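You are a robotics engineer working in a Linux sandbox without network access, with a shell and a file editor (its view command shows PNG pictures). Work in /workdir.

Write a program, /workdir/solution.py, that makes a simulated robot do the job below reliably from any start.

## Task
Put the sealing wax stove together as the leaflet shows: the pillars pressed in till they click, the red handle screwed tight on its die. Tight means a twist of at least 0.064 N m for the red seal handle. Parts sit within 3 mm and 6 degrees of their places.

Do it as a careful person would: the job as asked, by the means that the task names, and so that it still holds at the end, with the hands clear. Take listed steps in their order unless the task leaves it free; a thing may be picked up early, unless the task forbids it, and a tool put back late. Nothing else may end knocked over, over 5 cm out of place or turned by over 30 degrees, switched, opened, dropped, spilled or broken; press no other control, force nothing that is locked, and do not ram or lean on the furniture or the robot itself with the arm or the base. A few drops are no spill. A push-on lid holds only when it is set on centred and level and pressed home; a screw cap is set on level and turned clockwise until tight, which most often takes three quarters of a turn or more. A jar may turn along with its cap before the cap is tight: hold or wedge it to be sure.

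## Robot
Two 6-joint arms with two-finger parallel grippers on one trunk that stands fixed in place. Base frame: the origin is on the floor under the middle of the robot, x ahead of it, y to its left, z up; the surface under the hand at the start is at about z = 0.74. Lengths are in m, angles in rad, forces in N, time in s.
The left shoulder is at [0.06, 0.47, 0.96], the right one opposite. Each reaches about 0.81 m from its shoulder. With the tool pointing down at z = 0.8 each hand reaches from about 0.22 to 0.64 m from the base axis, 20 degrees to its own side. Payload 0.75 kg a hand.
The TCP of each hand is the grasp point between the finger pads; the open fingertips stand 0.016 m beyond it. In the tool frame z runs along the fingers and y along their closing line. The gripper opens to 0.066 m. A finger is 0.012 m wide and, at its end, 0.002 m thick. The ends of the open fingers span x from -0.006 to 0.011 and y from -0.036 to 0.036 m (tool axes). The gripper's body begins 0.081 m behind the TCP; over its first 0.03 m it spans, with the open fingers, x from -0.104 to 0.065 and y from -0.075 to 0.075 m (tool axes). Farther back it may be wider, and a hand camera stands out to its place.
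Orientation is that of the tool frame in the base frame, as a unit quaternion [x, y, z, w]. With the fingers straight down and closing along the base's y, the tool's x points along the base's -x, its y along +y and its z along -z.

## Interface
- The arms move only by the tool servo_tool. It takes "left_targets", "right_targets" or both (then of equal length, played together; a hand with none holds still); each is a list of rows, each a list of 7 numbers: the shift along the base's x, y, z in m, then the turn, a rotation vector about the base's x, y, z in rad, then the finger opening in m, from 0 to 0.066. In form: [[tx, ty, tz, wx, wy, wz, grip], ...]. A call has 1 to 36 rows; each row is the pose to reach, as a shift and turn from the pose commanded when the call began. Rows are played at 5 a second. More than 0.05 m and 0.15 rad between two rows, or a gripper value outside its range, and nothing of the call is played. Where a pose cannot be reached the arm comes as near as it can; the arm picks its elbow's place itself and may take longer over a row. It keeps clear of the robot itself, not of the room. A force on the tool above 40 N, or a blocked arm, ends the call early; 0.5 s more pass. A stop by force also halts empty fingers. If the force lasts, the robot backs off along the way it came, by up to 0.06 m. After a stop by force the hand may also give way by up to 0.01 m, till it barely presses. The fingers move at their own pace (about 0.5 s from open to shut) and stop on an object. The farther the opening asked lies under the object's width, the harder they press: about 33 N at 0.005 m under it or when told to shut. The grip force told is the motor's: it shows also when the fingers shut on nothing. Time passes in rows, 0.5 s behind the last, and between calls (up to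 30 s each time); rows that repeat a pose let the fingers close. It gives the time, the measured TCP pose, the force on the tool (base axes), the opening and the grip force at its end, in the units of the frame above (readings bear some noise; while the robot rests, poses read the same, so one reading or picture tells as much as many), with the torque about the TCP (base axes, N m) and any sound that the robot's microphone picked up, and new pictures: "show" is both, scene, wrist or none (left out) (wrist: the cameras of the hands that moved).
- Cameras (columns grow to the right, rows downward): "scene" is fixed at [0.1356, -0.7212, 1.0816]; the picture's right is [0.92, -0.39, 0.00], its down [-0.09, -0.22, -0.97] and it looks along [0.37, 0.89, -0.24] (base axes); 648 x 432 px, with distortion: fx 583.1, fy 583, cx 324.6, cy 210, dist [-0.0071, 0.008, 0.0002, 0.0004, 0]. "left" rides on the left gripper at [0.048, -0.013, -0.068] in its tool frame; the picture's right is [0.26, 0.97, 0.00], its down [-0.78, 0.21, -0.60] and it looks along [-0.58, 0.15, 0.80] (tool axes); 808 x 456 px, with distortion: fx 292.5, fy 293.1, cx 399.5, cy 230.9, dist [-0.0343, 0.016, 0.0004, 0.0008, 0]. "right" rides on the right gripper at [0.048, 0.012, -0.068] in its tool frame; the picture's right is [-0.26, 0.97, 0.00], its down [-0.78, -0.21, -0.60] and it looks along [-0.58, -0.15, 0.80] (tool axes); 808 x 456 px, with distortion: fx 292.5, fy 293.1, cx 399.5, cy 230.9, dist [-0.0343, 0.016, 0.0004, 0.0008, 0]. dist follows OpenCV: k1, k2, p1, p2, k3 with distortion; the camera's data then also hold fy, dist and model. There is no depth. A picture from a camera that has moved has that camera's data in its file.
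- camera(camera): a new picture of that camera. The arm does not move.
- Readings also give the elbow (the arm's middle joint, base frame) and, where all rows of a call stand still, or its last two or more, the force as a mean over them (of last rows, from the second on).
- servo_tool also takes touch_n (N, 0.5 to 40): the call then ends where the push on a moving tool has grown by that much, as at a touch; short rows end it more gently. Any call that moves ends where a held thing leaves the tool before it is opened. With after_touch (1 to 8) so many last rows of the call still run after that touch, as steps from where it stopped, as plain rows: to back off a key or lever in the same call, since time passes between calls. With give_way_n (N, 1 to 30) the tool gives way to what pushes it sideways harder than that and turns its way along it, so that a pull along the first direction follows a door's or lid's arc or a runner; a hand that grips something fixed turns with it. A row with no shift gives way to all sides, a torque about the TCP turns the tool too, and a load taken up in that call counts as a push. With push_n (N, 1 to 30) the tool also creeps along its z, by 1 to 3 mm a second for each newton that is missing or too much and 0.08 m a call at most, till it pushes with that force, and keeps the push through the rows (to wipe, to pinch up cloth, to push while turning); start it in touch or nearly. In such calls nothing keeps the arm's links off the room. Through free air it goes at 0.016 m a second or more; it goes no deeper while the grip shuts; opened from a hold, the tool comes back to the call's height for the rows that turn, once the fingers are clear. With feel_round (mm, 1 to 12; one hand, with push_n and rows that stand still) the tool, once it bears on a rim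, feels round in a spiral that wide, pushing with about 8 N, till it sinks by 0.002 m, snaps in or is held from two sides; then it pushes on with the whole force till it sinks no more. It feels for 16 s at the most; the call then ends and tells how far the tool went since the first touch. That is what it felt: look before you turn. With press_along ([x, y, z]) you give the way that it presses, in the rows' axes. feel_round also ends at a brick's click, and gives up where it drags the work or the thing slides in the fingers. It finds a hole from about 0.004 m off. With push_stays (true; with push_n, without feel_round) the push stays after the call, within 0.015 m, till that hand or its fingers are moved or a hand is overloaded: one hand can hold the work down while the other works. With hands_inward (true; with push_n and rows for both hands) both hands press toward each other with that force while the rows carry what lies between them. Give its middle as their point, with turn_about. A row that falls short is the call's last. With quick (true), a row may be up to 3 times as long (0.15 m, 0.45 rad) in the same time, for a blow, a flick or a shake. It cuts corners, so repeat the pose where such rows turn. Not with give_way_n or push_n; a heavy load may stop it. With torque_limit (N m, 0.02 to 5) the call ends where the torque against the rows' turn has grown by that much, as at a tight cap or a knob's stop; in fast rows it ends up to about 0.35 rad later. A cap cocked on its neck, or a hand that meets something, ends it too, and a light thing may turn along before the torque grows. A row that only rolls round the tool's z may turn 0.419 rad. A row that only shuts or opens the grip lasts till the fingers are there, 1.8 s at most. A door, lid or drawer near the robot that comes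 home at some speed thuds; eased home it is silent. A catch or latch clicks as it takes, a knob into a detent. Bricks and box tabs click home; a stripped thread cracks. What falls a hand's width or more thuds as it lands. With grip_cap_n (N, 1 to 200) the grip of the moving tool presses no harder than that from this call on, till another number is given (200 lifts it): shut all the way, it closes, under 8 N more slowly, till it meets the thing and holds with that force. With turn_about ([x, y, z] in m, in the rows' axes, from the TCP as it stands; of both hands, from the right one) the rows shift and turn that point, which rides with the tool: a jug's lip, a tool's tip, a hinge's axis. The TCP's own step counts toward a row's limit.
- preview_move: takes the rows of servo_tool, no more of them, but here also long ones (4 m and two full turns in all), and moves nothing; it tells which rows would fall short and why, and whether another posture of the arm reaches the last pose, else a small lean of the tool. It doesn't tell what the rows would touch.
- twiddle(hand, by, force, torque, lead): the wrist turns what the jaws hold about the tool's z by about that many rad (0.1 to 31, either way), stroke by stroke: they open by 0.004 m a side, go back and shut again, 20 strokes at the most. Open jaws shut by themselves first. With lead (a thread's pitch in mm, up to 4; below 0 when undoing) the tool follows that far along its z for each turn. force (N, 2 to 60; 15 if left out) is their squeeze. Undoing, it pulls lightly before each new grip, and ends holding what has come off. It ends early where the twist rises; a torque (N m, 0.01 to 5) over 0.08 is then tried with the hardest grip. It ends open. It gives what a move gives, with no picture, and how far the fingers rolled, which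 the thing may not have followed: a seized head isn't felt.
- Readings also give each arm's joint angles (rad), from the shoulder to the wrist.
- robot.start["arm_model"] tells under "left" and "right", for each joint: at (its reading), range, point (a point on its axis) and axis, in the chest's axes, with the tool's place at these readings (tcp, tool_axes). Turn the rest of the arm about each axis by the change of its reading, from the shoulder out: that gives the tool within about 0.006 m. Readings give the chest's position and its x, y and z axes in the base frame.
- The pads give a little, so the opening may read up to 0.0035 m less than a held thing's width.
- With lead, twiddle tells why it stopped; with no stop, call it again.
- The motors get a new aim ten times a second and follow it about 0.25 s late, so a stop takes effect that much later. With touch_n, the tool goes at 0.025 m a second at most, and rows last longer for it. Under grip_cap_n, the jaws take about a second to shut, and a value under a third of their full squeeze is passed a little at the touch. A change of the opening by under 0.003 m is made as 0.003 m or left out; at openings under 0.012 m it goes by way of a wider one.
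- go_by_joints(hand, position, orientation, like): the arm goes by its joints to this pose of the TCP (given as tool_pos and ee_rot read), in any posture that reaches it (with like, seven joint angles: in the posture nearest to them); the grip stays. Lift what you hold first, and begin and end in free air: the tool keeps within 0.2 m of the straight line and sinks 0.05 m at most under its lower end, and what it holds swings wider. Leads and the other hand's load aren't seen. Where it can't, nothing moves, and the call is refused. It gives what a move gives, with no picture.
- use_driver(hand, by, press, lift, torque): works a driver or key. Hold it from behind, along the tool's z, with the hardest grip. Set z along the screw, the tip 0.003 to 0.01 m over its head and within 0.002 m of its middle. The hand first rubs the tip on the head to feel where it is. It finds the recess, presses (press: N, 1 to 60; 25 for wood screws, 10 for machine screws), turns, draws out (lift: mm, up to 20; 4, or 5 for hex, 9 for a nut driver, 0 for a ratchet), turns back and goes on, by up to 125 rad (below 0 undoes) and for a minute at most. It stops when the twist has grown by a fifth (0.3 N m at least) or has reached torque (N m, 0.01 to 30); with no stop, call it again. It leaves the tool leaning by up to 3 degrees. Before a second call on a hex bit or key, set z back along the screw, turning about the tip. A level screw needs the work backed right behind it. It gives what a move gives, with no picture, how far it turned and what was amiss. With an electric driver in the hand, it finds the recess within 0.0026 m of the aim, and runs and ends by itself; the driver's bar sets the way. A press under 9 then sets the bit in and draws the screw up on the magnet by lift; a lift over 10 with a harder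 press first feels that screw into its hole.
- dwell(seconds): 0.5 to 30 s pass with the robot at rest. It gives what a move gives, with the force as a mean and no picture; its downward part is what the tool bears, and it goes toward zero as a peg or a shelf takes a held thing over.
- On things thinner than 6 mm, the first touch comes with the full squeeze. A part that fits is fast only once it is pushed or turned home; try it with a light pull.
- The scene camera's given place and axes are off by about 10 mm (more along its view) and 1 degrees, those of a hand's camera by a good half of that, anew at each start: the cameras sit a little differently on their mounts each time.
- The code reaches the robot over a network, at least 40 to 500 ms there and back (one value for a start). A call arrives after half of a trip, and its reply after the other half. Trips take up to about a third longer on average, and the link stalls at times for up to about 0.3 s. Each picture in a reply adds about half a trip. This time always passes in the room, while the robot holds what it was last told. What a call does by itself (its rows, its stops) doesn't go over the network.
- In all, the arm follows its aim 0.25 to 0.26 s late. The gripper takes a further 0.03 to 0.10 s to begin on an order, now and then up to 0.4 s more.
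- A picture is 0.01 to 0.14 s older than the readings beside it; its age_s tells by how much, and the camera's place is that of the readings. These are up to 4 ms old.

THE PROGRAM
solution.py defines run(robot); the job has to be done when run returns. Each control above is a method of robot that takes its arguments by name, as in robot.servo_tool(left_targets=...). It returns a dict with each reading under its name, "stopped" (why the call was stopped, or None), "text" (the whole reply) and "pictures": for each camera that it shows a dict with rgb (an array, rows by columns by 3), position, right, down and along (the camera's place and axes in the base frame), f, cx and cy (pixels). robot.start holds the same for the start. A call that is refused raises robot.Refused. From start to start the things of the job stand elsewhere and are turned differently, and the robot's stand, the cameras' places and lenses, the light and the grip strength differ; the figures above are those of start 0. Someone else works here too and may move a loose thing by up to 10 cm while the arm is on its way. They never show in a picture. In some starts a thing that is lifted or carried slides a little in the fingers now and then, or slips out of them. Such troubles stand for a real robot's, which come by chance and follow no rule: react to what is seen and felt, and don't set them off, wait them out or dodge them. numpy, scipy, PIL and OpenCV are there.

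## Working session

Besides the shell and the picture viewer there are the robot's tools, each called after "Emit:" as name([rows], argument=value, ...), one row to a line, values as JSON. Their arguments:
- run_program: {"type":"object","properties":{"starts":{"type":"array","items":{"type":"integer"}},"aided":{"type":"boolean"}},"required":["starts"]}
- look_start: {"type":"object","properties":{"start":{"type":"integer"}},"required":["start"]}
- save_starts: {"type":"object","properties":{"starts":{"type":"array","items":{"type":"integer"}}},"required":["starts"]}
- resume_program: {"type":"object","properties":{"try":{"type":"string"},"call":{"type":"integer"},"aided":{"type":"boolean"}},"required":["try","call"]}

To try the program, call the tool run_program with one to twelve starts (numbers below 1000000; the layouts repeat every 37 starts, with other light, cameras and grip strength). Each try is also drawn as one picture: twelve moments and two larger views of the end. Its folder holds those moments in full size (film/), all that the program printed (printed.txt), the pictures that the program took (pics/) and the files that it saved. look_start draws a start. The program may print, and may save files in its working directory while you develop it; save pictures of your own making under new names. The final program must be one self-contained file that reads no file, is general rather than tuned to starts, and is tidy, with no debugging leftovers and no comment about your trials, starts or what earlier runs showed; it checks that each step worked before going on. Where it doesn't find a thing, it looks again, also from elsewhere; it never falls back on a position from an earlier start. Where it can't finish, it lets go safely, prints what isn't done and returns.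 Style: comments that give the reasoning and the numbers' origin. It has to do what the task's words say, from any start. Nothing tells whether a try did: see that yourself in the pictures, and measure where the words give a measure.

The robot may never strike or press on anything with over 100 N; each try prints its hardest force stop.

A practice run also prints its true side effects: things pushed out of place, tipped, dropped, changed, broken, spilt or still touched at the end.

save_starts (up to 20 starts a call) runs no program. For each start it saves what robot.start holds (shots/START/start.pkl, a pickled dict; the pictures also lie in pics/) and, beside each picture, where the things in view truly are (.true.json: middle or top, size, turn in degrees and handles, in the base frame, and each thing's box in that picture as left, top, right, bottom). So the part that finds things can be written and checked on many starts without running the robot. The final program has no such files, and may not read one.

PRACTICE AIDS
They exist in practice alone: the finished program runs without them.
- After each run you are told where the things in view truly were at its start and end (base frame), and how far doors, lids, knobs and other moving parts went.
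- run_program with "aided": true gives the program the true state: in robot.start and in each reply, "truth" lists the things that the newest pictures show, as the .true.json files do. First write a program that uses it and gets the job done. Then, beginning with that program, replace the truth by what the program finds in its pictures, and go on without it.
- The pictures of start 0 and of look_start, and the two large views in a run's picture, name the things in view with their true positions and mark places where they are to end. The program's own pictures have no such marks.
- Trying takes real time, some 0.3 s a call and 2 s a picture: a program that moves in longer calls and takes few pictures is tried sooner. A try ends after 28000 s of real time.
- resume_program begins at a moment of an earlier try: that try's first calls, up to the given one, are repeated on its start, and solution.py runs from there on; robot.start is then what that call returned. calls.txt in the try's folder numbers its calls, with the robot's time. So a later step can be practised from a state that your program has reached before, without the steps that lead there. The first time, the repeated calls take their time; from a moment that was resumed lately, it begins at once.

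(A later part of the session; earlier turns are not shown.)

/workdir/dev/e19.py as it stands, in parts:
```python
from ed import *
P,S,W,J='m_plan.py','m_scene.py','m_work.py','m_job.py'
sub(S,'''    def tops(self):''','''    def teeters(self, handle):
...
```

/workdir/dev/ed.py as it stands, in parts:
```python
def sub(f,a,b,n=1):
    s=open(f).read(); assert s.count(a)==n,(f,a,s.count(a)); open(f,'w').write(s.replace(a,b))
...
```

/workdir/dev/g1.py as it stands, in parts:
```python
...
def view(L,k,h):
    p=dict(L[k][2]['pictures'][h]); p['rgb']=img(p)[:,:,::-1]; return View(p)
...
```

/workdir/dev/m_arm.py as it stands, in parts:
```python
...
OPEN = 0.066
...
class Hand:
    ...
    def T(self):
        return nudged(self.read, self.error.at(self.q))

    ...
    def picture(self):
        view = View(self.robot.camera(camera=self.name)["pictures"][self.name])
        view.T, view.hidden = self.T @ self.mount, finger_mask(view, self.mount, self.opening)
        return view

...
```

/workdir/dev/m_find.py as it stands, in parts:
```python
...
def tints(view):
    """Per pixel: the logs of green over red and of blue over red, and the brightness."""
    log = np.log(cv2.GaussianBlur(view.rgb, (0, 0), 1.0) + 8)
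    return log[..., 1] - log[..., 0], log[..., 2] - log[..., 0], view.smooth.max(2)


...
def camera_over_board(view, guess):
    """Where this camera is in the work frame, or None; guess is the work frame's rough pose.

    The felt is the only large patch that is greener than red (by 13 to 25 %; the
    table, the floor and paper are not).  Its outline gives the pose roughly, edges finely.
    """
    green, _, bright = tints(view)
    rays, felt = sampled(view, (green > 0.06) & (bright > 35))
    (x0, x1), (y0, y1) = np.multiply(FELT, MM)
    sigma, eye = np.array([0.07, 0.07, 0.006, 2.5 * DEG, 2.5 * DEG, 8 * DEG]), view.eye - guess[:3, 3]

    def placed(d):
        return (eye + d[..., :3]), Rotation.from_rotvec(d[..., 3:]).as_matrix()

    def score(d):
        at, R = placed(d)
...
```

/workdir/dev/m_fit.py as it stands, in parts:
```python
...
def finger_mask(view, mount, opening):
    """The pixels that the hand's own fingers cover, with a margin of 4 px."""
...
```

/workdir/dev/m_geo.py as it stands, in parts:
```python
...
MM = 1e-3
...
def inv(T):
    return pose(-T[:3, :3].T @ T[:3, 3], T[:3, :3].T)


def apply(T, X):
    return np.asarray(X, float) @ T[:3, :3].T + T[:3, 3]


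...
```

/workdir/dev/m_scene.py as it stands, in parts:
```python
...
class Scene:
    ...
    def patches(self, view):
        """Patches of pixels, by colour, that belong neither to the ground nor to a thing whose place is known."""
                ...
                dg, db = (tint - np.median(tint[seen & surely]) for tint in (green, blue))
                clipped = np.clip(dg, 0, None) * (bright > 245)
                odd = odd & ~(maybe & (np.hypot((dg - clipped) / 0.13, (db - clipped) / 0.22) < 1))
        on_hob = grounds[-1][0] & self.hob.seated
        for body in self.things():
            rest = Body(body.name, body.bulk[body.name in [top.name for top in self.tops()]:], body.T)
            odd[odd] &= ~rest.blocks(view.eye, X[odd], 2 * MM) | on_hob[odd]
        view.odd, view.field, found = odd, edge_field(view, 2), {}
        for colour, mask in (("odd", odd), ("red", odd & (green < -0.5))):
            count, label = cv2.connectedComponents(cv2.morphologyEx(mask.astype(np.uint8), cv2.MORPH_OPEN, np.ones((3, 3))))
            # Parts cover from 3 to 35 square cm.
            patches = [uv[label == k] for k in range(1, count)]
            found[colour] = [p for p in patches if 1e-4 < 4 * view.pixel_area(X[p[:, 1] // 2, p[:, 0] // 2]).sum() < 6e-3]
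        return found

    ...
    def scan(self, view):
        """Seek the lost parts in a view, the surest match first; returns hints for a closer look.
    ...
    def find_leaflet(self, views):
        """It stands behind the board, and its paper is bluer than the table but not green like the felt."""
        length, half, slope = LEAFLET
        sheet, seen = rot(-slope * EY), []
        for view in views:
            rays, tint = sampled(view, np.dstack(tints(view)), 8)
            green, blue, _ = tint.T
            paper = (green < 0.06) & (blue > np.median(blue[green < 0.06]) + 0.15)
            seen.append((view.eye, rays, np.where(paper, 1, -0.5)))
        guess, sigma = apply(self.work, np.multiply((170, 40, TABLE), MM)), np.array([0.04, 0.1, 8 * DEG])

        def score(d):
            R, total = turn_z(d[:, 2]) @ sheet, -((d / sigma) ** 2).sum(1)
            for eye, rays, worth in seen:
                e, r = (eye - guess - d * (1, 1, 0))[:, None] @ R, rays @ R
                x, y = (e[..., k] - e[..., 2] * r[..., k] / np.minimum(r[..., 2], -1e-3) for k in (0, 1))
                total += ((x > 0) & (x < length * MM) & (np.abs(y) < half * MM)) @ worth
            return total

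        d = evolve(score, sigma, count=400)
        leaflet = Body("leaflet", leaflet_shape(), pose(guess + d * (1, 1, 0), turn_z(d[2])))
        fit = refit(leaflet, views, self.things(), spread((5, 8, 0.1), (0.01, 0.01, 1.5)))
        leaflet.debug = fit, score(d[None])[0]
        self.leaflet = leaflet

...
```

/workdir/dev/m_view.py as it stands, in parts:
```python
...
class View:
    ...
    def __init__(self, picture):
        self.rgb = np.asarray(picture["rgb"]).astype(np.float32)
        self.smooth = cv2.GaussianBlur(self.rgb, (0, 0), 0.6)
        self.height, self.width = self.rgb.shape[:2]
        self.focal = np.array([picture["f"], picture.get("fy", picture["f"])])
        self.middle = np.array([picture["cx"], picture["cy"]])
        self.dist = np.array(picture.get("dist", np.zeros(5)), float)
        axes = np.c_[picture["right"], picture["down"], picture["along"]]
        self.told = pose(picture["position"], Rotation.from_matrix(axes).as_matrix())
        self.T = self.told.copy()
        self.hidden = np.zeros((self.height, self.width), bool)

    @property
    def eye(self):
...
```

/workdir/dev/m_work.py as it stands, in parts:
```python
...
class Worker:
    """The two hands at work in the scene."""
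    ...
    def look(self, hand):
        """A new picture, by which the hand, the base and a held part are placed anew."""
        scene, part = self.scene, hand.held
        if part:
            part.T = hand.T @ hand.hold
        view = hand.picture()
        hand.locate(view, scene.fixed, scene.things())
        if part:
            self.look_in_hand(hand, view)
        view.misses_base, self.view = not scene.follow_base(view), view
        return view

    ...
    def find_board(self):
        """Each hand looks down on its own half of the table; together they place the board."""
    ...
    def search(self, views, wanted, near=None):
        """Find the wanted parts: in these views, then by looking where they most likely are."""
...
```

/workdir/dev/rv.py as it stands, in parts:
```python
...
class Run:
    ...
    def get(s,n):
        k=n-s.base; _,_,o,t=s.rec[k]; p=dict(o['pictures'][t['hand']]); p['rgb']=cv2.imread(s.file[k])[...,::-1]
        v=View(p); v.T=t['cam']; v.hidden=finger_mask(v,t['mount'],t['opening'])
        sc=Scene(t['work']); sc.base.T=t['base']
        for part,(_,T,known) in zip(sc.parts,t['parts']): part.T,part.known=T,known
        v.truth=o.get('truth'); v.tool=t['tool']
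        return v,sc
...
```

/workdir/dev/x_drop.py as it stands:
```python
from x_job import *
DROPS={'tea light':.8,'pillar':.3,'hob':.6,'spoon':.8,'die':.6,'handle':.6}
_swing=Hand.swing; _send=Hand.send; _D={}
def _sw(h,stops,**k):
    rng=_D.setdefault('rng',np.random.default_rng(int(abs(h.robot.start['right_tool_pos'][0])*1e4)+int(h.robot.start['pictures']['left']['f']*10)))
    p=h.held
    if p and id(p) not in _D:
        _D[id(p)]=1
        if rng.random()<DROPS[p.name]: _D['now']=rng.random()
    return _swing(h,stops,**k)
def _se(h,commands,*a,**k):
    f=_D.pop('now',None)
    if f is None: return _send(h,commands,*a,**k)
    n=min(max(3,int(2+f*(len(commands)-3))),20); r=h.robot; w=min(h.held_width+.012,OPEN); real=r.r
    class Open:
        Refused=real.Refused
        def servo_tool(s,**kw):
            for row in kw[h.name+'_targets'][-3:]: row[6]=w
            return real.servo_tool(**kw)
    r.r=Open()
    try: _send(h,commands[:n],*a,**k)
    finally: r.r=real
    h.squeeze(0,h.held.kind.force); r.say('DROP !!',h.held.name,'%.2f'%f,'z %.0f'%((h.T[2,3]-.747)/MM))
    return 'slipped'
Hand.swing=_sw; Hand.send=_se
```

```bash
cd /workdir/dev; cat m_arm.py
```

```text
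from m_kin import *
# ------------------------------------------------------------ moving one hand

OPEN = 0.066
ROWS_A_CALL = 36
STIFFNESS = np.array([43, 265, 227, 10, 37, 10])  # N m per rad, of each joint


class Play:
    """How far each joint rests from its command: sag, and friction either way.

    lag = sag * lever + bias - way * (friction + loaded * |lever|), where way is
    the sign of the joint's last movement.  The four figures per joint start from
    measured means (mrad) and are learnt from every free move.
    """

    MEAN = np.array([[0, 0, 1.5, 0], [27, 0, 4, 14], [9, 0, 3, 6],
                     [4, 0, 3, 0], [4, 0, 4, 0], [0, 0, 3, 0]]) * 1e-3
    SIGMA = np.array([[0, 1, 1, 0], [8, 4, 3, 5], [5, 3, 3, 3],
                      [4, 2, 2, 1], [4, 2, 2, 1], [0, 2, 2, 0]]) * 1e-3
    SCATTER = 3e-3

    def __init__(self, chain):
        self.chain, self.figures = chain, self.MEAN.copy()
        self.cov = np.array([np.diag(s ** 2) for s in self.SIGMA])

    def terms(self, q, way):
        lever = self.chain.levers(q)
        return np.c_[lever, np.ones(6), -way, -way * np.abs(lever)]

    def lag(self, q, way):
        return (self.terms(q, way) * self.figures).sum(1)

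    def learn(self, q, way, lag):
        for j, h in enumerate(self.terms(q, way)):
            miss = lag[j] - h @ self.figures[j]
            if abs(way[j]) == 1 and abs(miss) < 0.03:
                gain = self.cov[j] @ h / (h @ self.cov[j] @ h + self.SCATTER ** 2)
                self.figures[j] += gain * miss
                self.cov[j] += np.diag(self.SIGMA[j] ** 2) * 0.01 - np.outer(gain, h @ self.cov[j])


def between(A, B, shift, turn):
    """Poses from A (left out) to B in steps of at most this shift and turn."""
    d = change(A, B)
    n = max(1, int(np.ceil(max(norm(d[:3]) / shift, norm(d[3:]) / turn))))
    return [nudged(A, d * k / n) for k in range(1, n + 1)]


class Hand:
    """One arm with its gripper and camera.  T is where the tool truly is."""

    def __init__(self, robot, name):
        self.robot, self.name = robot, name
        start = robot.start
        self.chain = Chain(start["arm_model"][name], np.array(start["chest position"]))
        self.held, self.hold, self.held_width, self.planned_cost = None, None, None, None
        self.grip, self.heard, self.bad_poses = OPEN, "", []
        self.take_in(start)
        self.error, self.play = PoseError(self.chain, self.q), Play(self.chain)
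        self.command, self.in_step = self.read, False
        self.mount = inv(self.read) @ View(start["pictures"][name]).told

    def take_in(self, reply):
        self.reply = reply
        R = Rotation.from_quat(reply[self.name + "_ee_rot"]).as_matrix()
        self.read = pose(reply[self.name + "_tool_pos"], R)
        angles = np.delete(reply[self.name + "_joint angles"], 2) * self.chain.signs
        self.q = self.chain.inverse(self.read, angles)
        self.opening = reply[self.name + "_grip_width"]
        self.heard += reply.get("heard", "") + " "

    @property
    def T(self):
        return nudged(self.read, self.error.at(self.q))

    def joints_for(self, T, like):
        """The joint readings at which the tool truly lies at T."""
        q = self.chain.inverse(T, like)
        for _ in range(2):
            q = self.chain.inverse(nudged(T, -self.error.at(q)), q)
        return q

    def send(self, commands, grip=None, **options):
        """Play these commanded poses, in as many calls as it takes; tells what stopped them."""
        self.grip = self.grip if grip is None else float(np.clip(grip, 0, OPEN))
        queue = list(commands)
        while queue:
            # A row may be 0.05 m and 0.15 rad long; a rotation vector folds over at half a turn.
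            rows = [np.zeros(6)]
            while queue and len(rows) <= ROWS_A_CALL and norm(rows[-1][3:]) < 2.6:
                step = change(self.command, queue[0]) - rows[-1]
                parts = np.ceil(max(norm(step[:3]) / 0.0495, norm(step[3:]) / 0.149, 1))
                rows.append(rows[-1] + step / parts)
                if parts == 1:
                    queue.pop(0)
            targets = [row.tolist() + [self.grip] for row in rows[1:]]
            self.take_in(self.robot.servo_tool(**{self.name + "_targets": targets}, **options))
            if self.reply["stopped"] or "out of reach" in self.reply["text"]:
                # The robot then takes the measured pose for its command.
                self.command, self.in_step = self.read, False
                return self.reply["stopped"] or "out of reach"
            self.command = nudged(self.command, rows[-1])
        return None

    def squeeze(self, opening, force=200):
        """Move the fingers alone; such a row lasts till they are there."""
        self.send([self.command], grip=opening, grip_cap_n=force)

    def commanded(self, q, way, push=(0, 0, 0)):
        """The pose to command for the joints to read q while the tool pushes with this force."""
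        torque = self.chain.jacobian(q)[:3].T @ push
        return self.chain.forward(q - self.play.lag(q, way) + torque / STIFFNESS)

    def follow(self, path, settle=True, push=(0, 0, 0), free=True, **options):
        """Play joint angles, leading each joint by its sag and friction."""
        start, way, commands = self.q, np.zeros(6), []
        for before, q in zip([start] + path, path):
            way = np.clip(way + (q - before) / 0.002, -1, 1)
            commands.append(self.commanded(q, way, push))
        if not settle:
            return self.send(commands, **options)
        # A joint left at the edge of its friction creeps on, so the lead is taken back on arrival.
        stopped = self.send(commands + commands[-1:] * 2 + [self.commanded(path[-1], np.zeros(6))], **options)
        if free and self.in_step:
            moved = (np.abs(self.q - start) > 0.01) * way
            self.play.learn(self.q, moved, self.q - self.chain.inverse(commands[-1], self.q))
        return stopped

    def line(self, waypoints, step):
        """Joint angles that take the tool straight through these true poses."""
        path, here, q = [], self.T, self.q
        for goal in waypoints:
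            for T in between(here, goal, step, 4 * step):
                q = self.joints_for(T, q)
                path.append(q)
            here = goal
        return path

    def move(self, *waypoints, step=0.03, **options):
        return self.follow(self.line(waypoints, step), **options)

    def swing(self, stops, **options):
        """Go through free air from one set of joint angles to the next, at a brisk pace."""
        path = []
        for a, b in zip([self.q] + stops, stops):
            poses = [self.chain.forward(q) for q in np.linspace(a, b, 5)]
            pace = max(max(norm(d[:3]) / 0.044, norm(d[3:]) / 0.125) for d in map(change, poses, poses[1:]))
            path += list(np.linspace(a, b, 2 + int(max(4 * pace, np.abs(b - a).max() / 0.15)))[1:])
        stopped = self.follow(path, **options)
        if not self.in_step and not self.reply["stopped"]:
            self.fix_command(self.commanded(self.q, np.zeros(6)) if stopped else self.command)
        return stopped

    def fix_command(self, C):
        """Rows count from the command, which isn't told; going by the joints sets it outright."""
        try:
            self.take_in(self.robot.go_by_joints(
                hand=self.name, position=C[:3, 3].tolist(), like=np.insert(self.q * self.chain.signs, 2, 0).tolist(),
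                orientation=Rotation.from_matrix(C[:3, :3]).as_quat().tolist()))
            self.command, self.in_step = C, not self.reply["stopped"]
        except self.robot.Refused:
            pass

    def strain(self, T):
        """How awkward each of these true tool poses is to work at."""
        return self.chain.strain(self.chain.inverse(T @ inv(self.T) @ self.read))

    def centred(self, point):
        """The tool's pose, moved along its closing line till this point is midway between the pads."""
        T = self.T
        return shifted(T, T[:3, 1] * (T[:3, 1] @ (point - T[:3, 3])))

    def heading(self, p):
        return np.arctan2(*(p - self.chain.shoulder)[1::-1])

    def viewpoints(self, p, distance, aside=0.0):
        """Tool poses from which the camera sees this point above the fingertips, and their costs."""
        sight = self.mount[:3, 3] + distance * self.mount[:3, :3] @ unit([0, -0.3, 1])
        leans = np.arange(-15, 60, 5) * DEG
        poses = np.array([pose(p - R @ sight, R) for R in leaning(self.heading(p), leans, aside)])
        return poses, self.strain(poses) + (leans / 0.7) ** 2

    def calibrate(self):
        """Find how the camera sits on the hand; tells whether the fingers showed well enough."""
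        view = View(self.robot.camera(camera=self.name)["pictures"][self.name])
        mount, share = find_mount(view, inv(self.read) @ view.told, self.opening)
        self.mount = mount
        return share > 0.7

    def picture(self):
        view = View(self.robot.camera(camera=self.name)["pictures"][self.name])
        view.T, view.hidden = self.T @ self.mount, finger_mask(view, self.mount, self.opening)
        return view

    def locate(self, view, landmarks, blockers, guess=None):
        """Correct the hand's pose by the landmarks in its newest picture; tells whether they showed."""
        cov, pivot = self.error.advance(self.q), self.T[:3, 3]
        view.T = self.T @ self.mount

        def sample(v):
            return visible_edges(v, landmarks, blockers)

        prior, starts = view.T, [view.T if guess is None else guess]
        fit = best_fit([view], sample, view, starts, cov, (8, 4, 2), pivot)
        # A true fit meets 80 to 95 % of the edges; with fewer it may have caught on the wrong ones.
        if fit.share < 0.8:
            starts, view.T = [view.T], prior
            starts += likely_poses([view], sample, view, 2 * cov, pivot, 3) + likely_poses([view], sample, view, cov, pivot, 1.5)
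            fit = best_fit([view], sample, view, starts, cov, (6, 3, 2), pivot)
        view.fit = fit
        found = fit.share > 0.5 and fit.count > 20
        if found:
            self.error.correct(change(self.read, view.T @ inv(self.mount)), fit.info)
        view.T = self.T @ self.mount
        return found
```

```bash
cd /workdir/dev; cat > c2.py <<'E'
import cv2,numpy as np,glob,os,sys,re
seen=set(); rows=[]
for d in sorted(glob.glob('/workdir/runs/*_start*'))[::-1]:
    n=re.search(r'start(\d+)',d).group(1)
    for c in ('left','right'):
        fs=[f for f in sorted(glob.glob(d+'/pics/*_%s.png'%c)) if not os.path.basename(f).startswith('000')]
        if len(fs)<2 or (n,c) in seen or int(os.path.basename(fs[1])[:3])>12: continue
        seen.add((n,c))
        im=cv2.imread(fs[1])[...,::-1].astype(np.float32); L=np.log(cv2.GaussianBlur(im,(0,0),1)+8)
        g=L[...,1]-L[...,0]; b=L[...,2]-L[...,0]; br=im.max(2); ok=br>35
        top=np.percentile(g[ok],95); felt=ok&(g>top-0.12); rest=ok&~felt
        rows.append((n,c,top,felt.mean(),np.median(g[felt]),np.median(b[felt]),np.median(br[felt]),np.median(g[rest])-top,np.median(b[rest])-np.median(b[felt]),np.percentile(g[felt],10)-top,((g>top-.18)&(g<top-.12)&ok).mean(),((g>top-.24)&(g<top-.18)&ok).mean(),(g>top+.05).mean()))
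print('n cam top share g b bright table_g table_b felt10 band1 band2 over')
for r in sorted(rows,key=lambda r:r[2]): print(r[0],r[1][0],' '.join('%.2f'%x for x in r[2:]))
E
python c2.py | awk 'NR<=8 || NR%5==0 || NR>100'
```

```text
n cam top share g b bright table_g table_b felt10 band1 band2 over
136 l 0.04 0.14 0.03 -0.10 106.00 -0.37 -0.68 -0.03 0.00 0.04 0.00
52 l 0.13 0.17 0.12 0.03 127.00 -0.37 -0.66 -0.03 0.01 0.05 0.00
110 l 0.13 0.15 0.12 0.05 139.00 -0.37 -0.65 -0.03 0.04 0.03 0.00
10 l 0.14 0.16 0.13 0.03 124.00 -0.37 -0.65 -0.03 0.00 0.05 0.00
136 r 0.14 0.16 0.13 0.07 139.00 -0.35 -0.61 -0.03 0.06 0.03 0.00
52 r 0.14 0.16 0.14 0.07 101.00 -0.38 -0.68 -0.03 0.00 0.01 0.00
19 l 0.15 0.21 0.14 0.07 126.00 -0.37 -0.66 -0.03 0.00 0.04 0.00
99 r 0.16 0.16 0.15 0.05 139.00 -0.34 -0.61 -0.03 0.00 0.06 0.00
99 l 0.17 0.16 0.17 0.07 138.00 -0.36 -0.64 -0.03 0.01 0.07 0.00
24 l 0.19 0.16 0.18 0.15 109.00 -0.38 -0.67 -0.03 0.00 0.00 0.00
104 l 0.19 0.18 0.18 0.20 161.00 -0.35 -0.62 -0.03 0.00 0.08 0.00
3 l 0.20 0.19 0.19 0.16 133.00 -0.36 -0.65 -0.03 0.01 0.06 0.00
2 r 0.20 0.16 0.20 0.12 134.00 -0.37 -0.65 -0.03 0.00 0.01 0.00
33 l 0.21 0.10 0.20 0.20 143.00 -0.37 -0.67 -0.03 0.00 0.04 0.00
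20 l 0.21 0.16 0.20 0.15 101.00 -0.38 -0.68 -0.03 0.01 0.01 0.00
2 l 0.21 0.15 0.20 0.19 135.00 -0.38 -0.68 -0.03 0.00 0.01 0.00
29 l 0.21 0.17 0.21 0.19 132.00 -0.37 -0.64 -0.03 0.00 0.02 0.00
39 l 0.22 0.15 0.21 0.19 127.00 -0.38 -0.68 -0.03 0.00 0.00 0.00
19 r 0.22 0.16 0.22 0.19 107.00 -0.38 -0.69 -0.02 0.01 0.00 0.00
32 l 0.23 0.15 0.22 0.26 115.00 -0.38 -0.68 -0.03 0.00 0.00 0.00
13 r 0.23 0.15 0.22 0.22 105.00 -0.39 -0.68 -0.03 0.00 0.00 0.00
36 l 0.24 0.16 0.23 0.25 131.00 -0.39 -0.68 -0.04 0.00 0.00 0.00
35 r 0.24 0.15 0.24 0.25 142.00 -0.38 -0.66 -0.03 0.00 0.01 0.00
6 r 0.25 0.11 0.24 0.29 151.00 -0.36 -0.63 -0.03 0.01 0.03 0.00
21 r 0.25 0.16 0.24 0.28 126.00 -0.37 -0.65 -0.03 0.00 0.01 0.00
143 l 0.26 0.15 0.26 0.32 160.00 -0.36 -0.64 -0.03 0.00 0.01 0.00
24 r 0.27 0.17 0.26 0.26 123.00 -0.38 -0.68 -0.03 0.00 0.00 0.00
42 r 0.29 0.18 0.28 0.31 131.00 -0.38 -0.67 -0.03 0.00 0.00 0.00
141 l 0.31 0.17 0.30 0.38 160.00 -0.37 -0.64 -0.03 0.00 0.01 0.00
```

```bash
cd /workdir/dev; mkdir -p ../bak2; cp m_*.py x_job.py x_drop.py ../bak2/; cat > e20.py <<'E'
from ed import *
sub('m_find.py','''    """Per pixel: the logs of green over red and of blue over red, and the brightness."""
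    log = np.log(cv2.GaussianBlur(view.rgb, (0, 0), 1.0) + 8)
    return log[..., 1] - log[..., 0], log[..., 2] - log[..., 0], view.smooth.max(2)
''','''    """Per pixel: the logs of green over red (less the felt's) and of blue over red, and the brightness.

    The felt's green is then 0, the table's -0.37, paper's about -0.2 and red paint's under -0.8.
    """
    log = np.log(cv2.GaussianBlur(view.rgb, (0, 0), 1.0) + 8)
    return log[..., 1] - log[..., 0] - view.felt_green, log[..., 2] - log[..., 0], view.smooth.max(2)


def felt_green(view):
    """The felt's green under this camera's colour cast: it is the greenest thing, and fills a sixth of the view."""
    green, _, bright = tints(view)
    return view.felt_green + np.percentile(green[bright > 35], 95)
''')
sub('m_find.py','''    The felt is the only large patch that is greener than red (by 13 to 25 %; the
    table, the floor and paper are not).  Its outline gives the pose roughly, edges finely.
''','''    The outline of the green felt gives the pose roughly, edges give it finely.
''')
sub('m_find.py','(green > 0.06) & (bright > 35)','(green > -0.1) & (bright > 35)')
sub('m_scene.py','odd & (green < -0.5)','odd & (green < -0.72)')
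sub('m_scene.py','paper = (green < 0.06) & (blue > np.median(blue[green < 0.06]) + 0.15)','paper = (green < -0.1) & (blue > np.median(blue[green < -0.1]) + 0.15)')
sub('m_view.py','''        self.hidden = np.zeros((self.height, self.width), bool)
''','''        self.hidden = np.zeros((self.height, self.width), bool)
        self.felt_green = 0.0
''')
sub('m_arm.py','self.grip, self.heard, self.bad_poses = OPEN, "", []','self.grip, self.heard, self.bad_poses, self.felt_green = OPEN, "", [], 0.0')
sub('m_arm.py','''finger_mask(view, self.mount, self.opening)
        return view''','''finger_mask(view, self.mount, self.opening)
        view.felt_green = self.felt_green
        return view''')
sub('m_work.py','''                    view = hand.picture()
                    camera =''','''                    view = hand.picture()
                    hand.felt_green = view.felt_green = felt_green(view)
                    camera =''')
E
python e20.py; cat > c3.py <<'E'
from rv import *
import re,sys
# replay find_board + first scan on recorded pictures
class Replay:
    class Refused(Exception): pass
    def __init__(s,name):
        s.R=Run(name); s.k=0; s.start=dict(s.R.rec[0][2]); s.start['pictures']={c:dict(p,rgb=np.zeros((456,808,3))) for c,p in s.start['pictures'].items()}
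    def __getattr__(s,n):
        def g(**k):
            s.k+=1; name,_,o,_=s.R.rec[s.k]; assert name==n,(s.k,name,n); o=dict(o)
            if o.get('pictures'): o['pictures']={c:dict(p,rgb=cv2.imread(s.R.file[s.k])[...,::-1]) for c,p in o['pictures'].items()}
            return o
        return g
for name in sys.argv[1:]:
    try:
        r=Replay(name); w=Worker(r); views=w.find_board(); sc=w.scene
        print(name,'felt',['%.2f'%v.felt_green for v in views],'board',['%.2f'%v.debug[0].share for v in views],'leaflet %.2f'%sc.leaflet.debug[0].share,(apply(inv(sc.work),sc.leaflet.T[:3,3])/MM).round(),end=' ')
        for v in views:
            p=sc.patches(v); print('| odd',len(p['odd']),'red',len(p['red']),end=' ')
            print(' '.join('%s:%.2f%s'%(h.part.name[:3],h.quality,'*'*(h.margin>0)) for h in sc.scan(v) if h.quality>1.1),end=' ')
        print(flush=True)
    except Exception as e: print(name,'ERR',repr(e))
E
ls ../runs | grep -E '^03[3-5]' | tr '\n' ' '; echo; python c3.py $(ls ../runs | grep -E '^03[45]_start')
```

```text
033_start36 034_start104 034_start106 034_start107 034_start110 034_start62 034_start99 035_start135 035_start136 035_start141 035_start143 035_start39 035_start42 035_start46 035_start52 
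034_start104 felt ['0.18', '0.19'] board ['0.88', '0.85'] leaflet 0.58 [183. -49.  -7.] | odd 4 red 2 034_start104 ERR TypeError("can't multiply sequence by non-int of type 'numpy.bool'")
034_start106 felt ['0.25', '0.21'] board ['0.91', '0.82'] leaflet 0.74 [166.  25.  -7.] | odd 5 red 1 034_start106 ERR TypeError("can't multiply sequence by non-int of type 'numpy.bool'")
034_start107 felt ['0.21', '0.23'] board ['0.82', '0.77'] leaflet 0.55 [196. -57.  -7.] | odd 4 red 1 034_start107 ERR TypeError("can't multiply sequence by non-int of type 'numpy.bool'")
034_start110 felt ['0.21', '0.13'] board ['0.92', '0.88'] leaflet 0.71 [165. -59.  -7.] | odd 5 red 2 034_start110 ERR TypeError("can't multiply sequence by non-int of type 'numpy.bool'")
034_start62 felt ['0.24', '0.20'] board ['0.91', '0.84'] leaflet 0.84 [202.  42.  -7.] | odd 4 red 1 034_start62 ERR TypeError("can't multiply sequence by non-int of type 'numpy.bool'")
034_start99 felt ['0.16', '0.17'] board ['0.91', '0.78'] leaflet 0.68 [195.  42.  -7.] | odd 6 red 1 034_start99 ERR TypeError("can't multiply sequence by non-int of type 'numpy.bool'")
035_start135 felt ['0.25', '0.24'] board ['0.94', '0.85'] leaflet 0.54 [160. 133.  -7.] | odd 4 red 1 035_start135 ERR TypeError("can't multiply sequence by non-int of type 'numpy.bool'")
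035_start136 felt ['0.14', '0.04'] board ['0.92', '0.83'] leaflet 0.80 [202.  42.  -7.] | odd 5 red 1 035_start136 ERR TypeError("can't multiply sequence by non-int of type 'numpy.bool'")
035_start141 felt ['0.23', '0.31'] board ['0.87', '0.85'] leaflet 0.65 [183. -49.  -7.] | odd 5 red 2 035_start141 ERR TypeError("can't multiply sequence by non-int of type 'numpy.bool'")
035_start143 felt ['0.20', '0.26'] board ['0.92', '0.84'] leaflet 0.76 [165.  25.  -7.] | odd 5 red 1 035_start143 ERR TypeError("can't multiply sequence by non-int of type 'numpy.bool'")
035_start39 felt ['0.25', '0.22'] board ['0.94', '0.88'] leaflet 0.57 [170. 141.  -7.] | odd 5 red 2 035_start39 ERR TypeError("can't multiply sequence by non-int of type 'numpy.bool'")
035_start42 felt ['0.29', '0.23'] board ['0.83', '0.83'] leaflet 0.61 [200.  95.  -7.] | odd 5 red 1 035_start42 ERR TypeError("can't multiply sequence by non-int of type 'numpy.bool'")
035_start46 felt ['0.23', '0.23'] board ['0.90', '0.84'] leaflet 0.67 [205. -62.  -7.] | odd 5 red 2 035_start46 ERR TypeError("can't multiply sequence by non-int of type 'numpy.bool'")
035_start52 felt ['0.14', '0.13'] board ['0.94', '0.81'] leaflet 0.69 [148.  54.  -7.] | odd 4 red 0 035_start52 ERR TypeError("can't multiply sequence by non-int of type 'numpy.bool'")
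```

```bash
cd /workdir/dev; cat m_job.py
```

```text
from m_work import *
# ------------------------------------------------------------------ the job

CLICK = 1.5 * MM  # how far a standing pillar sinks as it clicks
PITCH = 1.33 * MM
THREAD = 3 * PITCH  # how far the handle sinks from being set on to being tight
STROKE_GAPE = 0.037  # 5 mm a side round the handle's bulb
# The pads slip on the bulb at about 0.0125 N m for each newton of grip.  16 N thus gives up to
# 0.2 N m, too little to turn the whole base on the felt: the grip is the slip clutch.
STROKE_GRIP = 16
# The task asks for 0.064 N m; the wrist's friction and the reading's noise may each add 0.05.
TIGHT = 0.18


class Assembler(Worker):
    """The leaflet's steps, each checked before the next."""

    # ---- parts that only have to be set in their places

    def sits(self, hand, part, rise=0.0):
        """Look whether the part is in its place, where it may yet stand `rise` too high.

        Its recess leaves it a millimetre of play; on the rim it would stand 8 mm
        higher, or askew.  Pictures tell its place to 1 mm and its tilt to 3 degrees.
        """
        scene = self.scene
        part.T = scene.base.T @ shifted(scene.seat_like(part), np.clip(scene.miss(part)[0][2], 0, rise) * EZ)
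        return self.sight(hand, part) and self.in_seat(part, rise)

    def in_seat(self, part, rise=0.0):
        off, turn = self.scene.miss(part)
        return part.known and norm(off[:2]) < 3.5 * MM and off[2] < rise + 3.5 * MM and turn < part.kind.askew

    def settled(self, hand, part, rise=0.0):
        """Whether the part is in its place; before giving up on it, it is looked at from another side."""
        if self.sits(hand, part, rise):
            return True
        first = part.T, part.known
        self.look_at(apply(self.scene.base.T @ part.seat, part.kind.key), 0.14, 0.4)
        if not self.sits(self.busy, part, rise) and not part.known:
            part.T, part.known = first
        return self.in_seat(part, rise)

    def place(self, part):
        hand = self.fetch(part)
        self.lower_in(hand, part)
        self.let_go(hand, hand.held_width + 0.010)
        part.seated = self.settled(hand, part)
        if not part.seated:
            raise Trouble("the %s doesn't sit in its place" % part.name)

    def shows_wick(self, light, aside):
        """The wick is darker than the wax by 25 % or more; on the bare bottom no speck comes to 10 %."""
        self.look_at(apply(light.T, light.kind.key), 0.14, aside)
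        return self.sits(self.busy, light) and speck(self.view, apply(light.T, light.kind.key)) > 0.15

    def fit_tea_light(self, light):
        """Its outline is the same either way up, so after a fall the wick has to tell."""
        self.place(light)
        if light.tumbled and not any(self.shows_wick(light, aside) for aside in (0, 0.4)):
            light.seated = False
            light.turn_over()
            raise Trouble("the tea light stands upside down")

    # ---- pillars

    def fit_pillar(self, pillar):
        """Stand a pillar in its hole, unless it stands there already, and press it home."""
        if self.in_seat(pillar, CLICK):
            hand, R = self.pressing_hand(pillar)
        else:
            hand = self.fetch(pillar)
            hand.heard = ""
            self.lower_in(hand, pillar)
            self.let_go(hand, 0.022, 0)
            R = hand.T[:3, :3]
        self.press_home(hand, pillar, R)

    def pressing_hand(self, pillar):
        """Bring the better placed hand above a standing pillar; gives it and the tool's axes."""
        top = shifted(pillar.T, 0.02 * EZ)
        plan = self.transfer(pillar, top, top)
        if plan.cost == np.inf:
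            raise Trouble("no hand gets at the pillar")
        T = top @ plan.turn @ plan.grasp
        self.travel(plan.hand, backed(T, 0.04), 0.022)
        plan.hand.heard = ""
        return plan.hand, T[:3, :3]

    def press_home(self, hand, pillar, R):
        """Hold a standing pillar upright by its spigot and press on its shoulder till it clicks."""
        height, corner = 3.5, np.array([6.8 if R[2, 0] < 0 else -1.5, 0, 16]) * MM

        def shoulder(above=0.0):
            return apply(self.scene.base.T @ pillar.seat, (52 + above) * MM * EZ)

        self.move(hand, backed(pose(shoulder(height) - R @ corner, R), 0.006), step=0.015)
        for _ in range(4):
            if not self.sits(hand, pillar, CLICK):
                break
            self.move(hand, pose(shoulder(height) - R @ corner, R), step=0.004)
            hand.squeeze(0)
            if 3 * MM < hand.opening < 7 * MM:
                T = hand.centred(shoulder())
                self.bear_down(hand, shifted(T, (shoulder() - apply(T, corner)) * EZ))
                # Its two ends look alike, but only one of them clicks.
                if pillar.tumbled and "snap" not in hand.heard:
                    pillar.turn_over()
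            else:
                # Shut on the body is too low, shut on nothing too high.
                height += 1.5 if hand.opening > 7 * MM else -1.5
            hand.squeeze(0.018)
            if "snap" in hand.heard:
                pillar.T, pillar.seated = self.scene.base.T @ pillar.seat, True
            if pillar.seated or pillar.T[2, 2] < 0:
                break
            self.move(hand, backed(hand.T, 0.005), step=0.004)
        self.move(hand, backed(hand.T, 0.025), step=0.02, settle=False)
        if not pillar.seated:
            raise Trouble("a pillar didn't click")

    def bear_down(self, hand, T):
        """Press ever harder at this pose till something clicks, then ease off.

        The soft joints press the harder the farther the command lies beyond the
        touch.  They also give sideways, which tilts the pillar; the aim makes up for it.
        """
        q, way, aim = hand.joints_for(T, hand.q), np.eye(6)[1], np.zeros(3)
        for force in (4, 8, 12, 15, 18, 21, 24, 26, 28, 30, 30, 30):
            if hand.send([shifted(hand.commanded(q, way, -force * EZ), aim)]):
                return
            if "snap" in hand.heard:
                break
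            aim -= (hand.T - T)[:3, 3] * (1, 1, 0)
        hand.send([shifted(hand.commanded(q, way * k, -force * k * EZ), aim * k) for k in (0.6, 0.3, 0)])

    # ---- the handle

    def round_handle(self, T, turn):
        """A tool pose carried clockwise round the upright handle's axis."""
        axis = self.scene.base.T @ self.scene.handle.seat
        return nudged(T, np.r_[0, 0, 0, -turn * EZ], axis[:3, 3])

    def arc(self, T, first, last):
        return [self.round_handle(T, a) for a in np.linspace(first, last, 2 + int(abs(last - first) / 0.11))[1:]]

    def sweeps(self, hand, T, spare):
        """Poses all round the handle, from T on, and how far the hand can turn from each with this room to spare."""
        scene, step = self.scene, 5 * DEG
        poses = np.array([self.round_handle(T, k * step) for k in range(72)])
        q, bodies = hand.chain.inverse(poses @ inv(hand.T) @ hand.read), scene.obstacles(scene.handle)
        # With the elbow bent by less than 0.6 rad the hand strays from its circle by several mm.
        fine = (hand.strain(poses) < 1.6) & (q[:, 2] - hand.chain.crank > 0.6) & (np.abs(q - np.roll(q, 1, 0)).max(1) < 0.3)
        fine[fine] = [clearance(P, STROKE_GAPE, bodies) > spare for P in poses[fine]]
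        return poses, np.array([np.argmin(np.r_[np.roll(fine, -k), False]) - 1 for k in range(72)]) * step

    def plan_strokes(self):
        """The hand, first pose (in the base's frame) and sweep of the strokes: long, steep and with room to spare."""
        base, plans = self.scene.base.T, []
        for hand, lean, (spare, bonus) in product(self.hands, range(10, 65, 5), ((5 * MM, 30), (1.5 * MM, 0))):
            # Pinched this high, the fingertips pass over the end of the spoon.
            T = base @ self.scene.handle.seat @ pinches((0, 0, 58), 0, [lean])[0][0]
            poses, sweeps = self.sweeps(hand, T, spare)
            sweeps = np.minimum(sweeps, 150 * DEG)
            if sweeps.max() >= 20 * DEG:
                plans.append((sweeps.max() / DEG - 1.5 * lean + bonus, hand, inv(base) @ poses[sweeps.argmax()], sweeps.max()))
        if not plans:
            raise Trouble("no hand has room to turn the handle")
        return max(plans, key=SCORE)[1:]

    def on_handle(self, hand):
        return hand.centred((self.scene.base.T @ self.scene.handle.seat)[:3, 3])

    def stroke(self, hand, sweep):
        """Carry the hand clockwise round the handle; one newton downward keeps the die in its pocket."""
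        self.move(hand, *self.arc(self.on_handle(hand), 0, sweep), settle=False, push=-EZ)

    def bears_twist(self, hand):
        """Wind up the soft arm against the handle like a torque wrench; tells whether it held.

        The first 8 degrees or so only take up the play of the die and the pads.
        """
        T, heading = self.on_handle(hand), self.scene.base.T[:3, 0]
        way = np.sign(hand.joints_for(self.round_handle(T, 10 * DEG), hand.q) - hand.q)
        for turn in np.arange(2, 21, 2) * DEG:
            hand.send([hand.commanded(hand.joints_for(self.round_handle(T, turn), hand.q), way, -EZ)])
            self.check(hand)
            # Of all the joints the wrist's roll has the least friction, so the twist is reckoned from that alone.
            if hand.read[:3, 2] @ hand.reply[hand.name + "_torque"] / hand.T[2, 2] > TIGHT:
                return True
        # If the base turned along, the handle bore what it takes to turn 0.7 kg on felt: some 0.2 N m.
        self.look(hand)
        return angle(heading, self.scene.base.T[:3, 0]) > 4 * DEG

    def screw_tight(self, handle):
        """Turn the handle stroke by stroke till it is seen to sink no more and is felt to bear the twist."""
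        hand, first, sweep = self.plan_strokes()
        scene, heights = self.scene, []
        turn = int(np.ceil(2 * np.pi / sweep))  # strokes to a turn

        def ready():
            return shifted(scene.base.T @ first, 0.01 * EZ)

        def come_in():
            self.travel(hand, backed(ready(), 0.04), STROKE_GAPE)
            self.look(hand)
            self.move(hand, ready(), step=0.015)

        come_in()
        # Twice the thread's length allows for strokes that the handle doesn't follow.
        for _ in range(7 * turn):
            if not self.sits(hand, handle, THREAD):
                self.move(hand, backed(hand.T, 0.04))
                if not self.settled(hand, handle, THREAD):
                    raise Trouble("the handle doesn't stand on the die")
                come_in()
            heights.append(scene.miss(handle)[0][2])
            self.move(hand, scene.base.T @ first, step=0.005)
            if len(heights) > turn and heights[-1 - turn] - heights[-1] < 0.45 * PITCH and heights[-1] < THREAD / 2:
                hand.squeeze(0, 1.5 * STROKE_GRIP)
                if self.bears_twist(hand):
                    self.let_go(hand, STROKE_GAPE)
                    return
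                hand.squeeze(STROKE_GAPE)
                self.move(hand, scene.base.T @ first, step=0.02)
            hand.squeeze(0, STROKE_GRIP)
            self.stroke(hand, sweep)
            hand.squeeze(STROKE_GAPE)
            # On the way back the free hand may sag by 7 mm, so it goes 10 mm higher.
            self.move(hand, self.round_handle(ready(), sweep), *self.arc(ready(), sweep, 0))
        raise Trouble("the handle didn't come tight")

    def fit_handle(self, handle):
        if not self.in_seat(handle, THREAD):
            hand = self.fetch(handle)
            self.lower_in(hand, handle)
            # A first turn, where there is room for it, catches the thread before the fingers open.
            sweep = min(self.sweeps(hand, hand.T, 1.5 * MM)[1][0], 90 * DEG)
            if sweep > 0:
                self.stroke(hand, sweep)
            self.let_go(hand, STROKE_GAPE, 0.03)
        self.screw_tight(handle)
        handle.seated = True

    # ---- the whole

    def inspect(self):
        """Look from above whether the base and the loose parts on it are still in their places."""
        scene = self.scene
        view = self.look_at(apply(scene.base.T, (0, 0, 0.05)), 0.18) or self.look(self.busy)
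        if view.misses_base:
            self.find_base()
        # Under the handle the die hardly shows, and it can't leave without the handle.
        for part in [scene.hob, scene.spoon] + [scene.die] * (not self.in_seat(scene.handle, THREAD)):
            part.seated = part.seated and self.settled(self.busy, part)

    def recover(self, part):
        """After a mishap with this part: free the hand, and see how things stand."""
        hand = next((hand for hand in self.hands if hand.held), self.busy)
        hand.bad_poses.append(hand.T)
        if hand.held:
            self.lift(hand)
            self.look(hand)
            self.lay_aside(hand)
        else:
            self.let_go(hand, max(hand.grip, min(hand.opening + 0.012, OPEN)), 0.03)
        self.inspect()
        # A part that was lost over its place may have fallen into it.  The empty recess shows
        # much the same edges, so the part counts as set only once the fingers have set it.
        if part and not part.known and norm(self.scene.miss(part)[0]) < 0.05:
            seat = apply(self.scene.base.T @ part.seat @ inv(part.T), part.middle)
            if all(norm(seat - p) > 0.03 for p in part.not_at):
                part.known = self.settled(self.busy, part, THREAD * (part is self.scene.handle))
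                part.tumbled = part.handled

    def assemble(self):
        """Do the first step that isn't done, over and over; eight mishaps at one step are the end."""
        parts, mishaps, upset = self.scene.parts, Counter(), False
        steps = {"tea light": self.fit_tea_light, "pillar": self.fit_pillar, "handle": self.fit_handle}
        while max(mishaps.values(), default=0) < 8:
            part = next((part for part in parts if not part.seated), None)
            try:
                if upset:
                    self.recover(part)
                    upset = False
                elif self.scene.teeters(self.scene.handle) and not mishaps:
                    # Lying so, it can tip off by itself and roll out of reach, so it is laid on the felt first.
                    self.lay_aside(self.fetch(self.scene.handle, anyhow=True))
                elif part:
                    steps.get(part.name, self.place)(part)
                else:
                    self.inspect()
                    if all(part.seated for part in parts):
                        return
                    raise Trouble("a part is no longer in its place")
            except (Trouble, self.robot.Refused) as trouble:
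                print("Mishap:", trouble)
                mishaps[part] += 1
                upset = True

    def finish(self):
        """Put down whatever is still held and take both hands clear."""
        for hand in sorted(self.hands, key=lambda hand: hand is not self.busy):
            with suppress(Trouble, self.robot.Refused):
                if hand.held:
                    self.set_down(hand, self.low_over_felt(hand))
            with suppress(Trouble, self.robot.Refused):
                if hand.held:
                    self.let_go(hand, OPEN)
                self.swing(hand, self.park_pose(hand))


def run(robot):
    worker = Assembler(robot)
    try:
        views = worker.find_board()
        # A part that isn't found now is sought again when its step comes.
        with suppress(Trouble):
            worker.search(views, worker.scene.parts)
        worker.assemble()
    except (Trouble, robot.Refused) as trouble:
        print("Giving up:", trouble)
    if worker.scene is None:
        print("Not done: nothing is assembled.")
        return
    worker.finish()
    missing = [part.name for part in worker.scene.parts if not part.seated]
    print("Not done: " + ", ".join(missing) + "." if missing else "The stove is assembled.")
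```

```bash
cd /workdir/dev; grep -nE '\] \* ' m_*.py | cut -c1-170; sed -i "s/'\*'\*(h.margin>0)/'*'*int(h.margin>0)/" c3.py; python c3.py $(ls ../runs | grep -E '^03[45]_start')
```

```text
m_arm.py:124:        stopped = self.send(commands + commands[-1:] * 2 + [self.commanded(path[-1], np.zeros(6))], **options)
m_arm.py:172:        return shifted(T, T[:3, 1] * (T[:3, 1] @ (point - T[:3, 3])))
m_find.py:52:        x, y = (at[:, k, None] - at[:, 2:] * r[:, k] / np.minimum(r[:, 2], -1e-3) for k in (0, 1))
m_fit.py:116:    return (f[..., 0] * (ty * ty - tx * tx / 2) - f[..., 1] * 3 * tx * ty
m_fit.py:117:            + f[..., 2] * (tx * tx - ty * ty / 2)).sum(-1)
m_fit.py:155:            X.append(a + np.linspace(first, last, count)[:, None] * (b - a))
m_fit.py:194:            skin = corners[:, None] + np.linspace(0, 1, 8)[:, None, None, None] * (corners - corners[:, None])
m_geo.py:179:                    pieces.append(along_line(r[k] * out + z[k] * EZ,
m_geo.py:180:                                             r[k + 1] * out + z[k + 1] * EZ, step))
m_geo.py:182:            X, T, out = round_circle(z[k] * EZ, r[k], step)
m_geo.py:184:            below = sight[:, 2] < 0 if k == 0 else ((out - slope[k - 1] * EZ) * sight).sum(1) > 0
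m_geo.py:185:            above = sight[:, 2] > 0 if k == len(z) - 1 else ((out - slope[k] * EZ) * sight).sum(1) > 0
m_job.py:134:            aim -= (hand.T - T)[:3, 3] * (1, 1, 0)
m_job.py:254:        for part in [scene.hob, scene.spoon] + [scene.die] * (not self.in_seat(scene.handle, THREAD)):
m_kin.py:51:        elbow = self.shoulder + waist @ turn_y(q[1] + self.crank)[:, 2] * self.upper
m_kin.py:53:        wrist = elbow + fore[:, 2] * self.fore
m_kin.py:58:        return pose(wrist + R[:, 2] * self.hand, R), axes, points
m_kin.py:68:        return T[..., :3, 3] - T[..., :3, 2] * self.hand - self.shoulder
m_kin.py:113:    SIGMA = np.r_[[0.008] * 3, [0.035] * 3, [0.006] * 3, [0.004] * 3, [0.001] * 3, [0.006] * 3,
m_kin.py:114:                  [0.008] * 2, [0.02] * 2, [0.012] * 2]
m_kin.py:133:        return np.hstack([J, np.eye(6), np.kron(np.eye(2), R), J[:, 1:5] * lever[1:5],
m_kin.py:134:                          J[:, 3:5] * np.tanh(lever[3:5] / 0.1), J])
m_scene.py:125:        return [Body(body.name, body.bulk[:1], body.T) for body in [self.rack, self.base] + [self.hob] * self.hob.seated]
m_scene.py:242:                x, y = (e[..., k] - e[..., 2] * r[..., k] / np.minimum(r[..., 2], -1e-3) for k in (0, 1))
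m_scene.py:255:        stages = [(0, 3, 1), (1500, 10, 4)] + [(20000, 50, 15)] * far
m_scene.py:282:        return seats[(seats[:, :3, :3] * (inv(self.base.T) @ part.T)[:3, :3]).sum((1, 2)).argmax()]
m_view.py:70:        line = uv[:, None] + s[None, :, None] * normal[:, None]
m_work.py:122:        stem = np.r_[0, 0, 0, part.T[:3, 0]] * (part is self.scene.spoon)
m_work.py:186:            stops = [hand.q + first * up] * (first > 0) + detour + [goal + last * up] * (last > 0) + [goal]
m_work.py:258:            if norm((inv(T) @ hand.T)[:3, 3] * (1, 0.5, 1)) < near:
m_work.py:281:        hand.hold = nudged(hold, np.r_[-apply(hold, pinch)[1] * EY, square], apply(hold, pinch))
034_start104 felt ['0.18', '0.19'] board ['0.88', '0.85'] leaflet 0.58 [183. -49.  -7.] | odd 4 red 2 die:1.61* spo:1.51* han:1.51 | odd 3 red 1 tea:1.44* 
034_start106 felt ['0.25', '0.21'] board ['0.91', '0.82'] leaflet 0.74 [166.  25.  -7.] | odd 5 red 1 die:1.47 han:1.33 tea:1.20 die:1.14 die:1.10 | odd 5 red 2 tea:1.17 die:1.11 
034_start107 felt ['0.21', '0.23'] board ['0.82', '0.77'] leaflet 0.55 [196. -57.  -7.] | odd 4 red 1 die:1.68* tea:1.59 spo:1.52* | odd 0 red 0  
034_start110 felt ['0.21', '0.13'] board ['0.92', '0.88'] leaflet 0.71 [165. -59.  -7.] | odd 5 red 2 han:1.83* die:1.68* spo:1.58* | odd 1 red 0 tea:1.85 
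034_start62 felt ['0.24', '0.20'] board ['0.91', '0.84'] leaflet 0.84 [202.  42.  -7.] | odd 4 red 1 han:1.60* die:1.56* | odd 2 red 1 tea:1.53* 
034_start99 felt ['0.16', '0.17'] board ['0.91', '0.78'] leaflet 0.68 [195.  42.  -7.] | odd 6 red 1 han:1.54 die:1.52* | odd 9 red 2 tea:1.47* han:1.23 
035_start135 felt ['0.25', '0.24'] board ['0.94', '0.85'] leaflet 0.54 [160. 133.  -7.] | odd 4 red 1 die:1.74 han:1.58* | odd 2 red 0 die:1.68 
035_start136 felt ['0.14', '0.04'] board ['0.92', '0.83'] leaflet 0.80 [202.  42.  -7.] | odd 5 red 1 han:1.57 die:1.54* | odd 3 red 2 tea:1.55* 
035_start141 felt ['0.23', '0.31'] board ['0.87', '0.85'] leaflet 0.65 [183. -49.  -7.] | odd 5 red 2 die:1.65* spo:1.42* han:1.29 | odd 2 red 1 tea:1.39 
035_start143 felt ['0.20', '0.26'] board ['0.92', '0.84'] leaflet 0.76 [165.  25.  -7.] | odd 5 red 1 die:1.54* han:1.45 | odd 1 red 1 han:1.51 
035_start39 felt ['0.25', '0.22'] board ['0.94', '0.88'] leaflet 0.57 [170. 141.  -7.] | odd 5 red 2 die:1.66* han:1.63 spo:1.41* | odd 1 red 0 tea:1.82* 
035_start42 felt ['0.29', '0.23'] board ['0.83', '0.83'] leaflet 0.61 [200.  95.  -7.] | odd 5 red 1 han:1.64* die:1.46* tea:1.22 | odd 2 red 1 tea:1.78* 
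035_start46 felt ['0.23', '0.23'] board ['0.90', '0.84'] leaflet 0.67 [205. -62.  -7.] | odd 5 red 2 han:1.88* spo:1.47* | odd 1 red 0 tea:1.41* 
035_start52 felt ['0.14', '0.13'] board ['0.94', '0.81'] leaflet 0.69 [148.  54.  -7.] | odd 4 red 0 die:1.66* tea:1.51* | odd 1 red 0  
```

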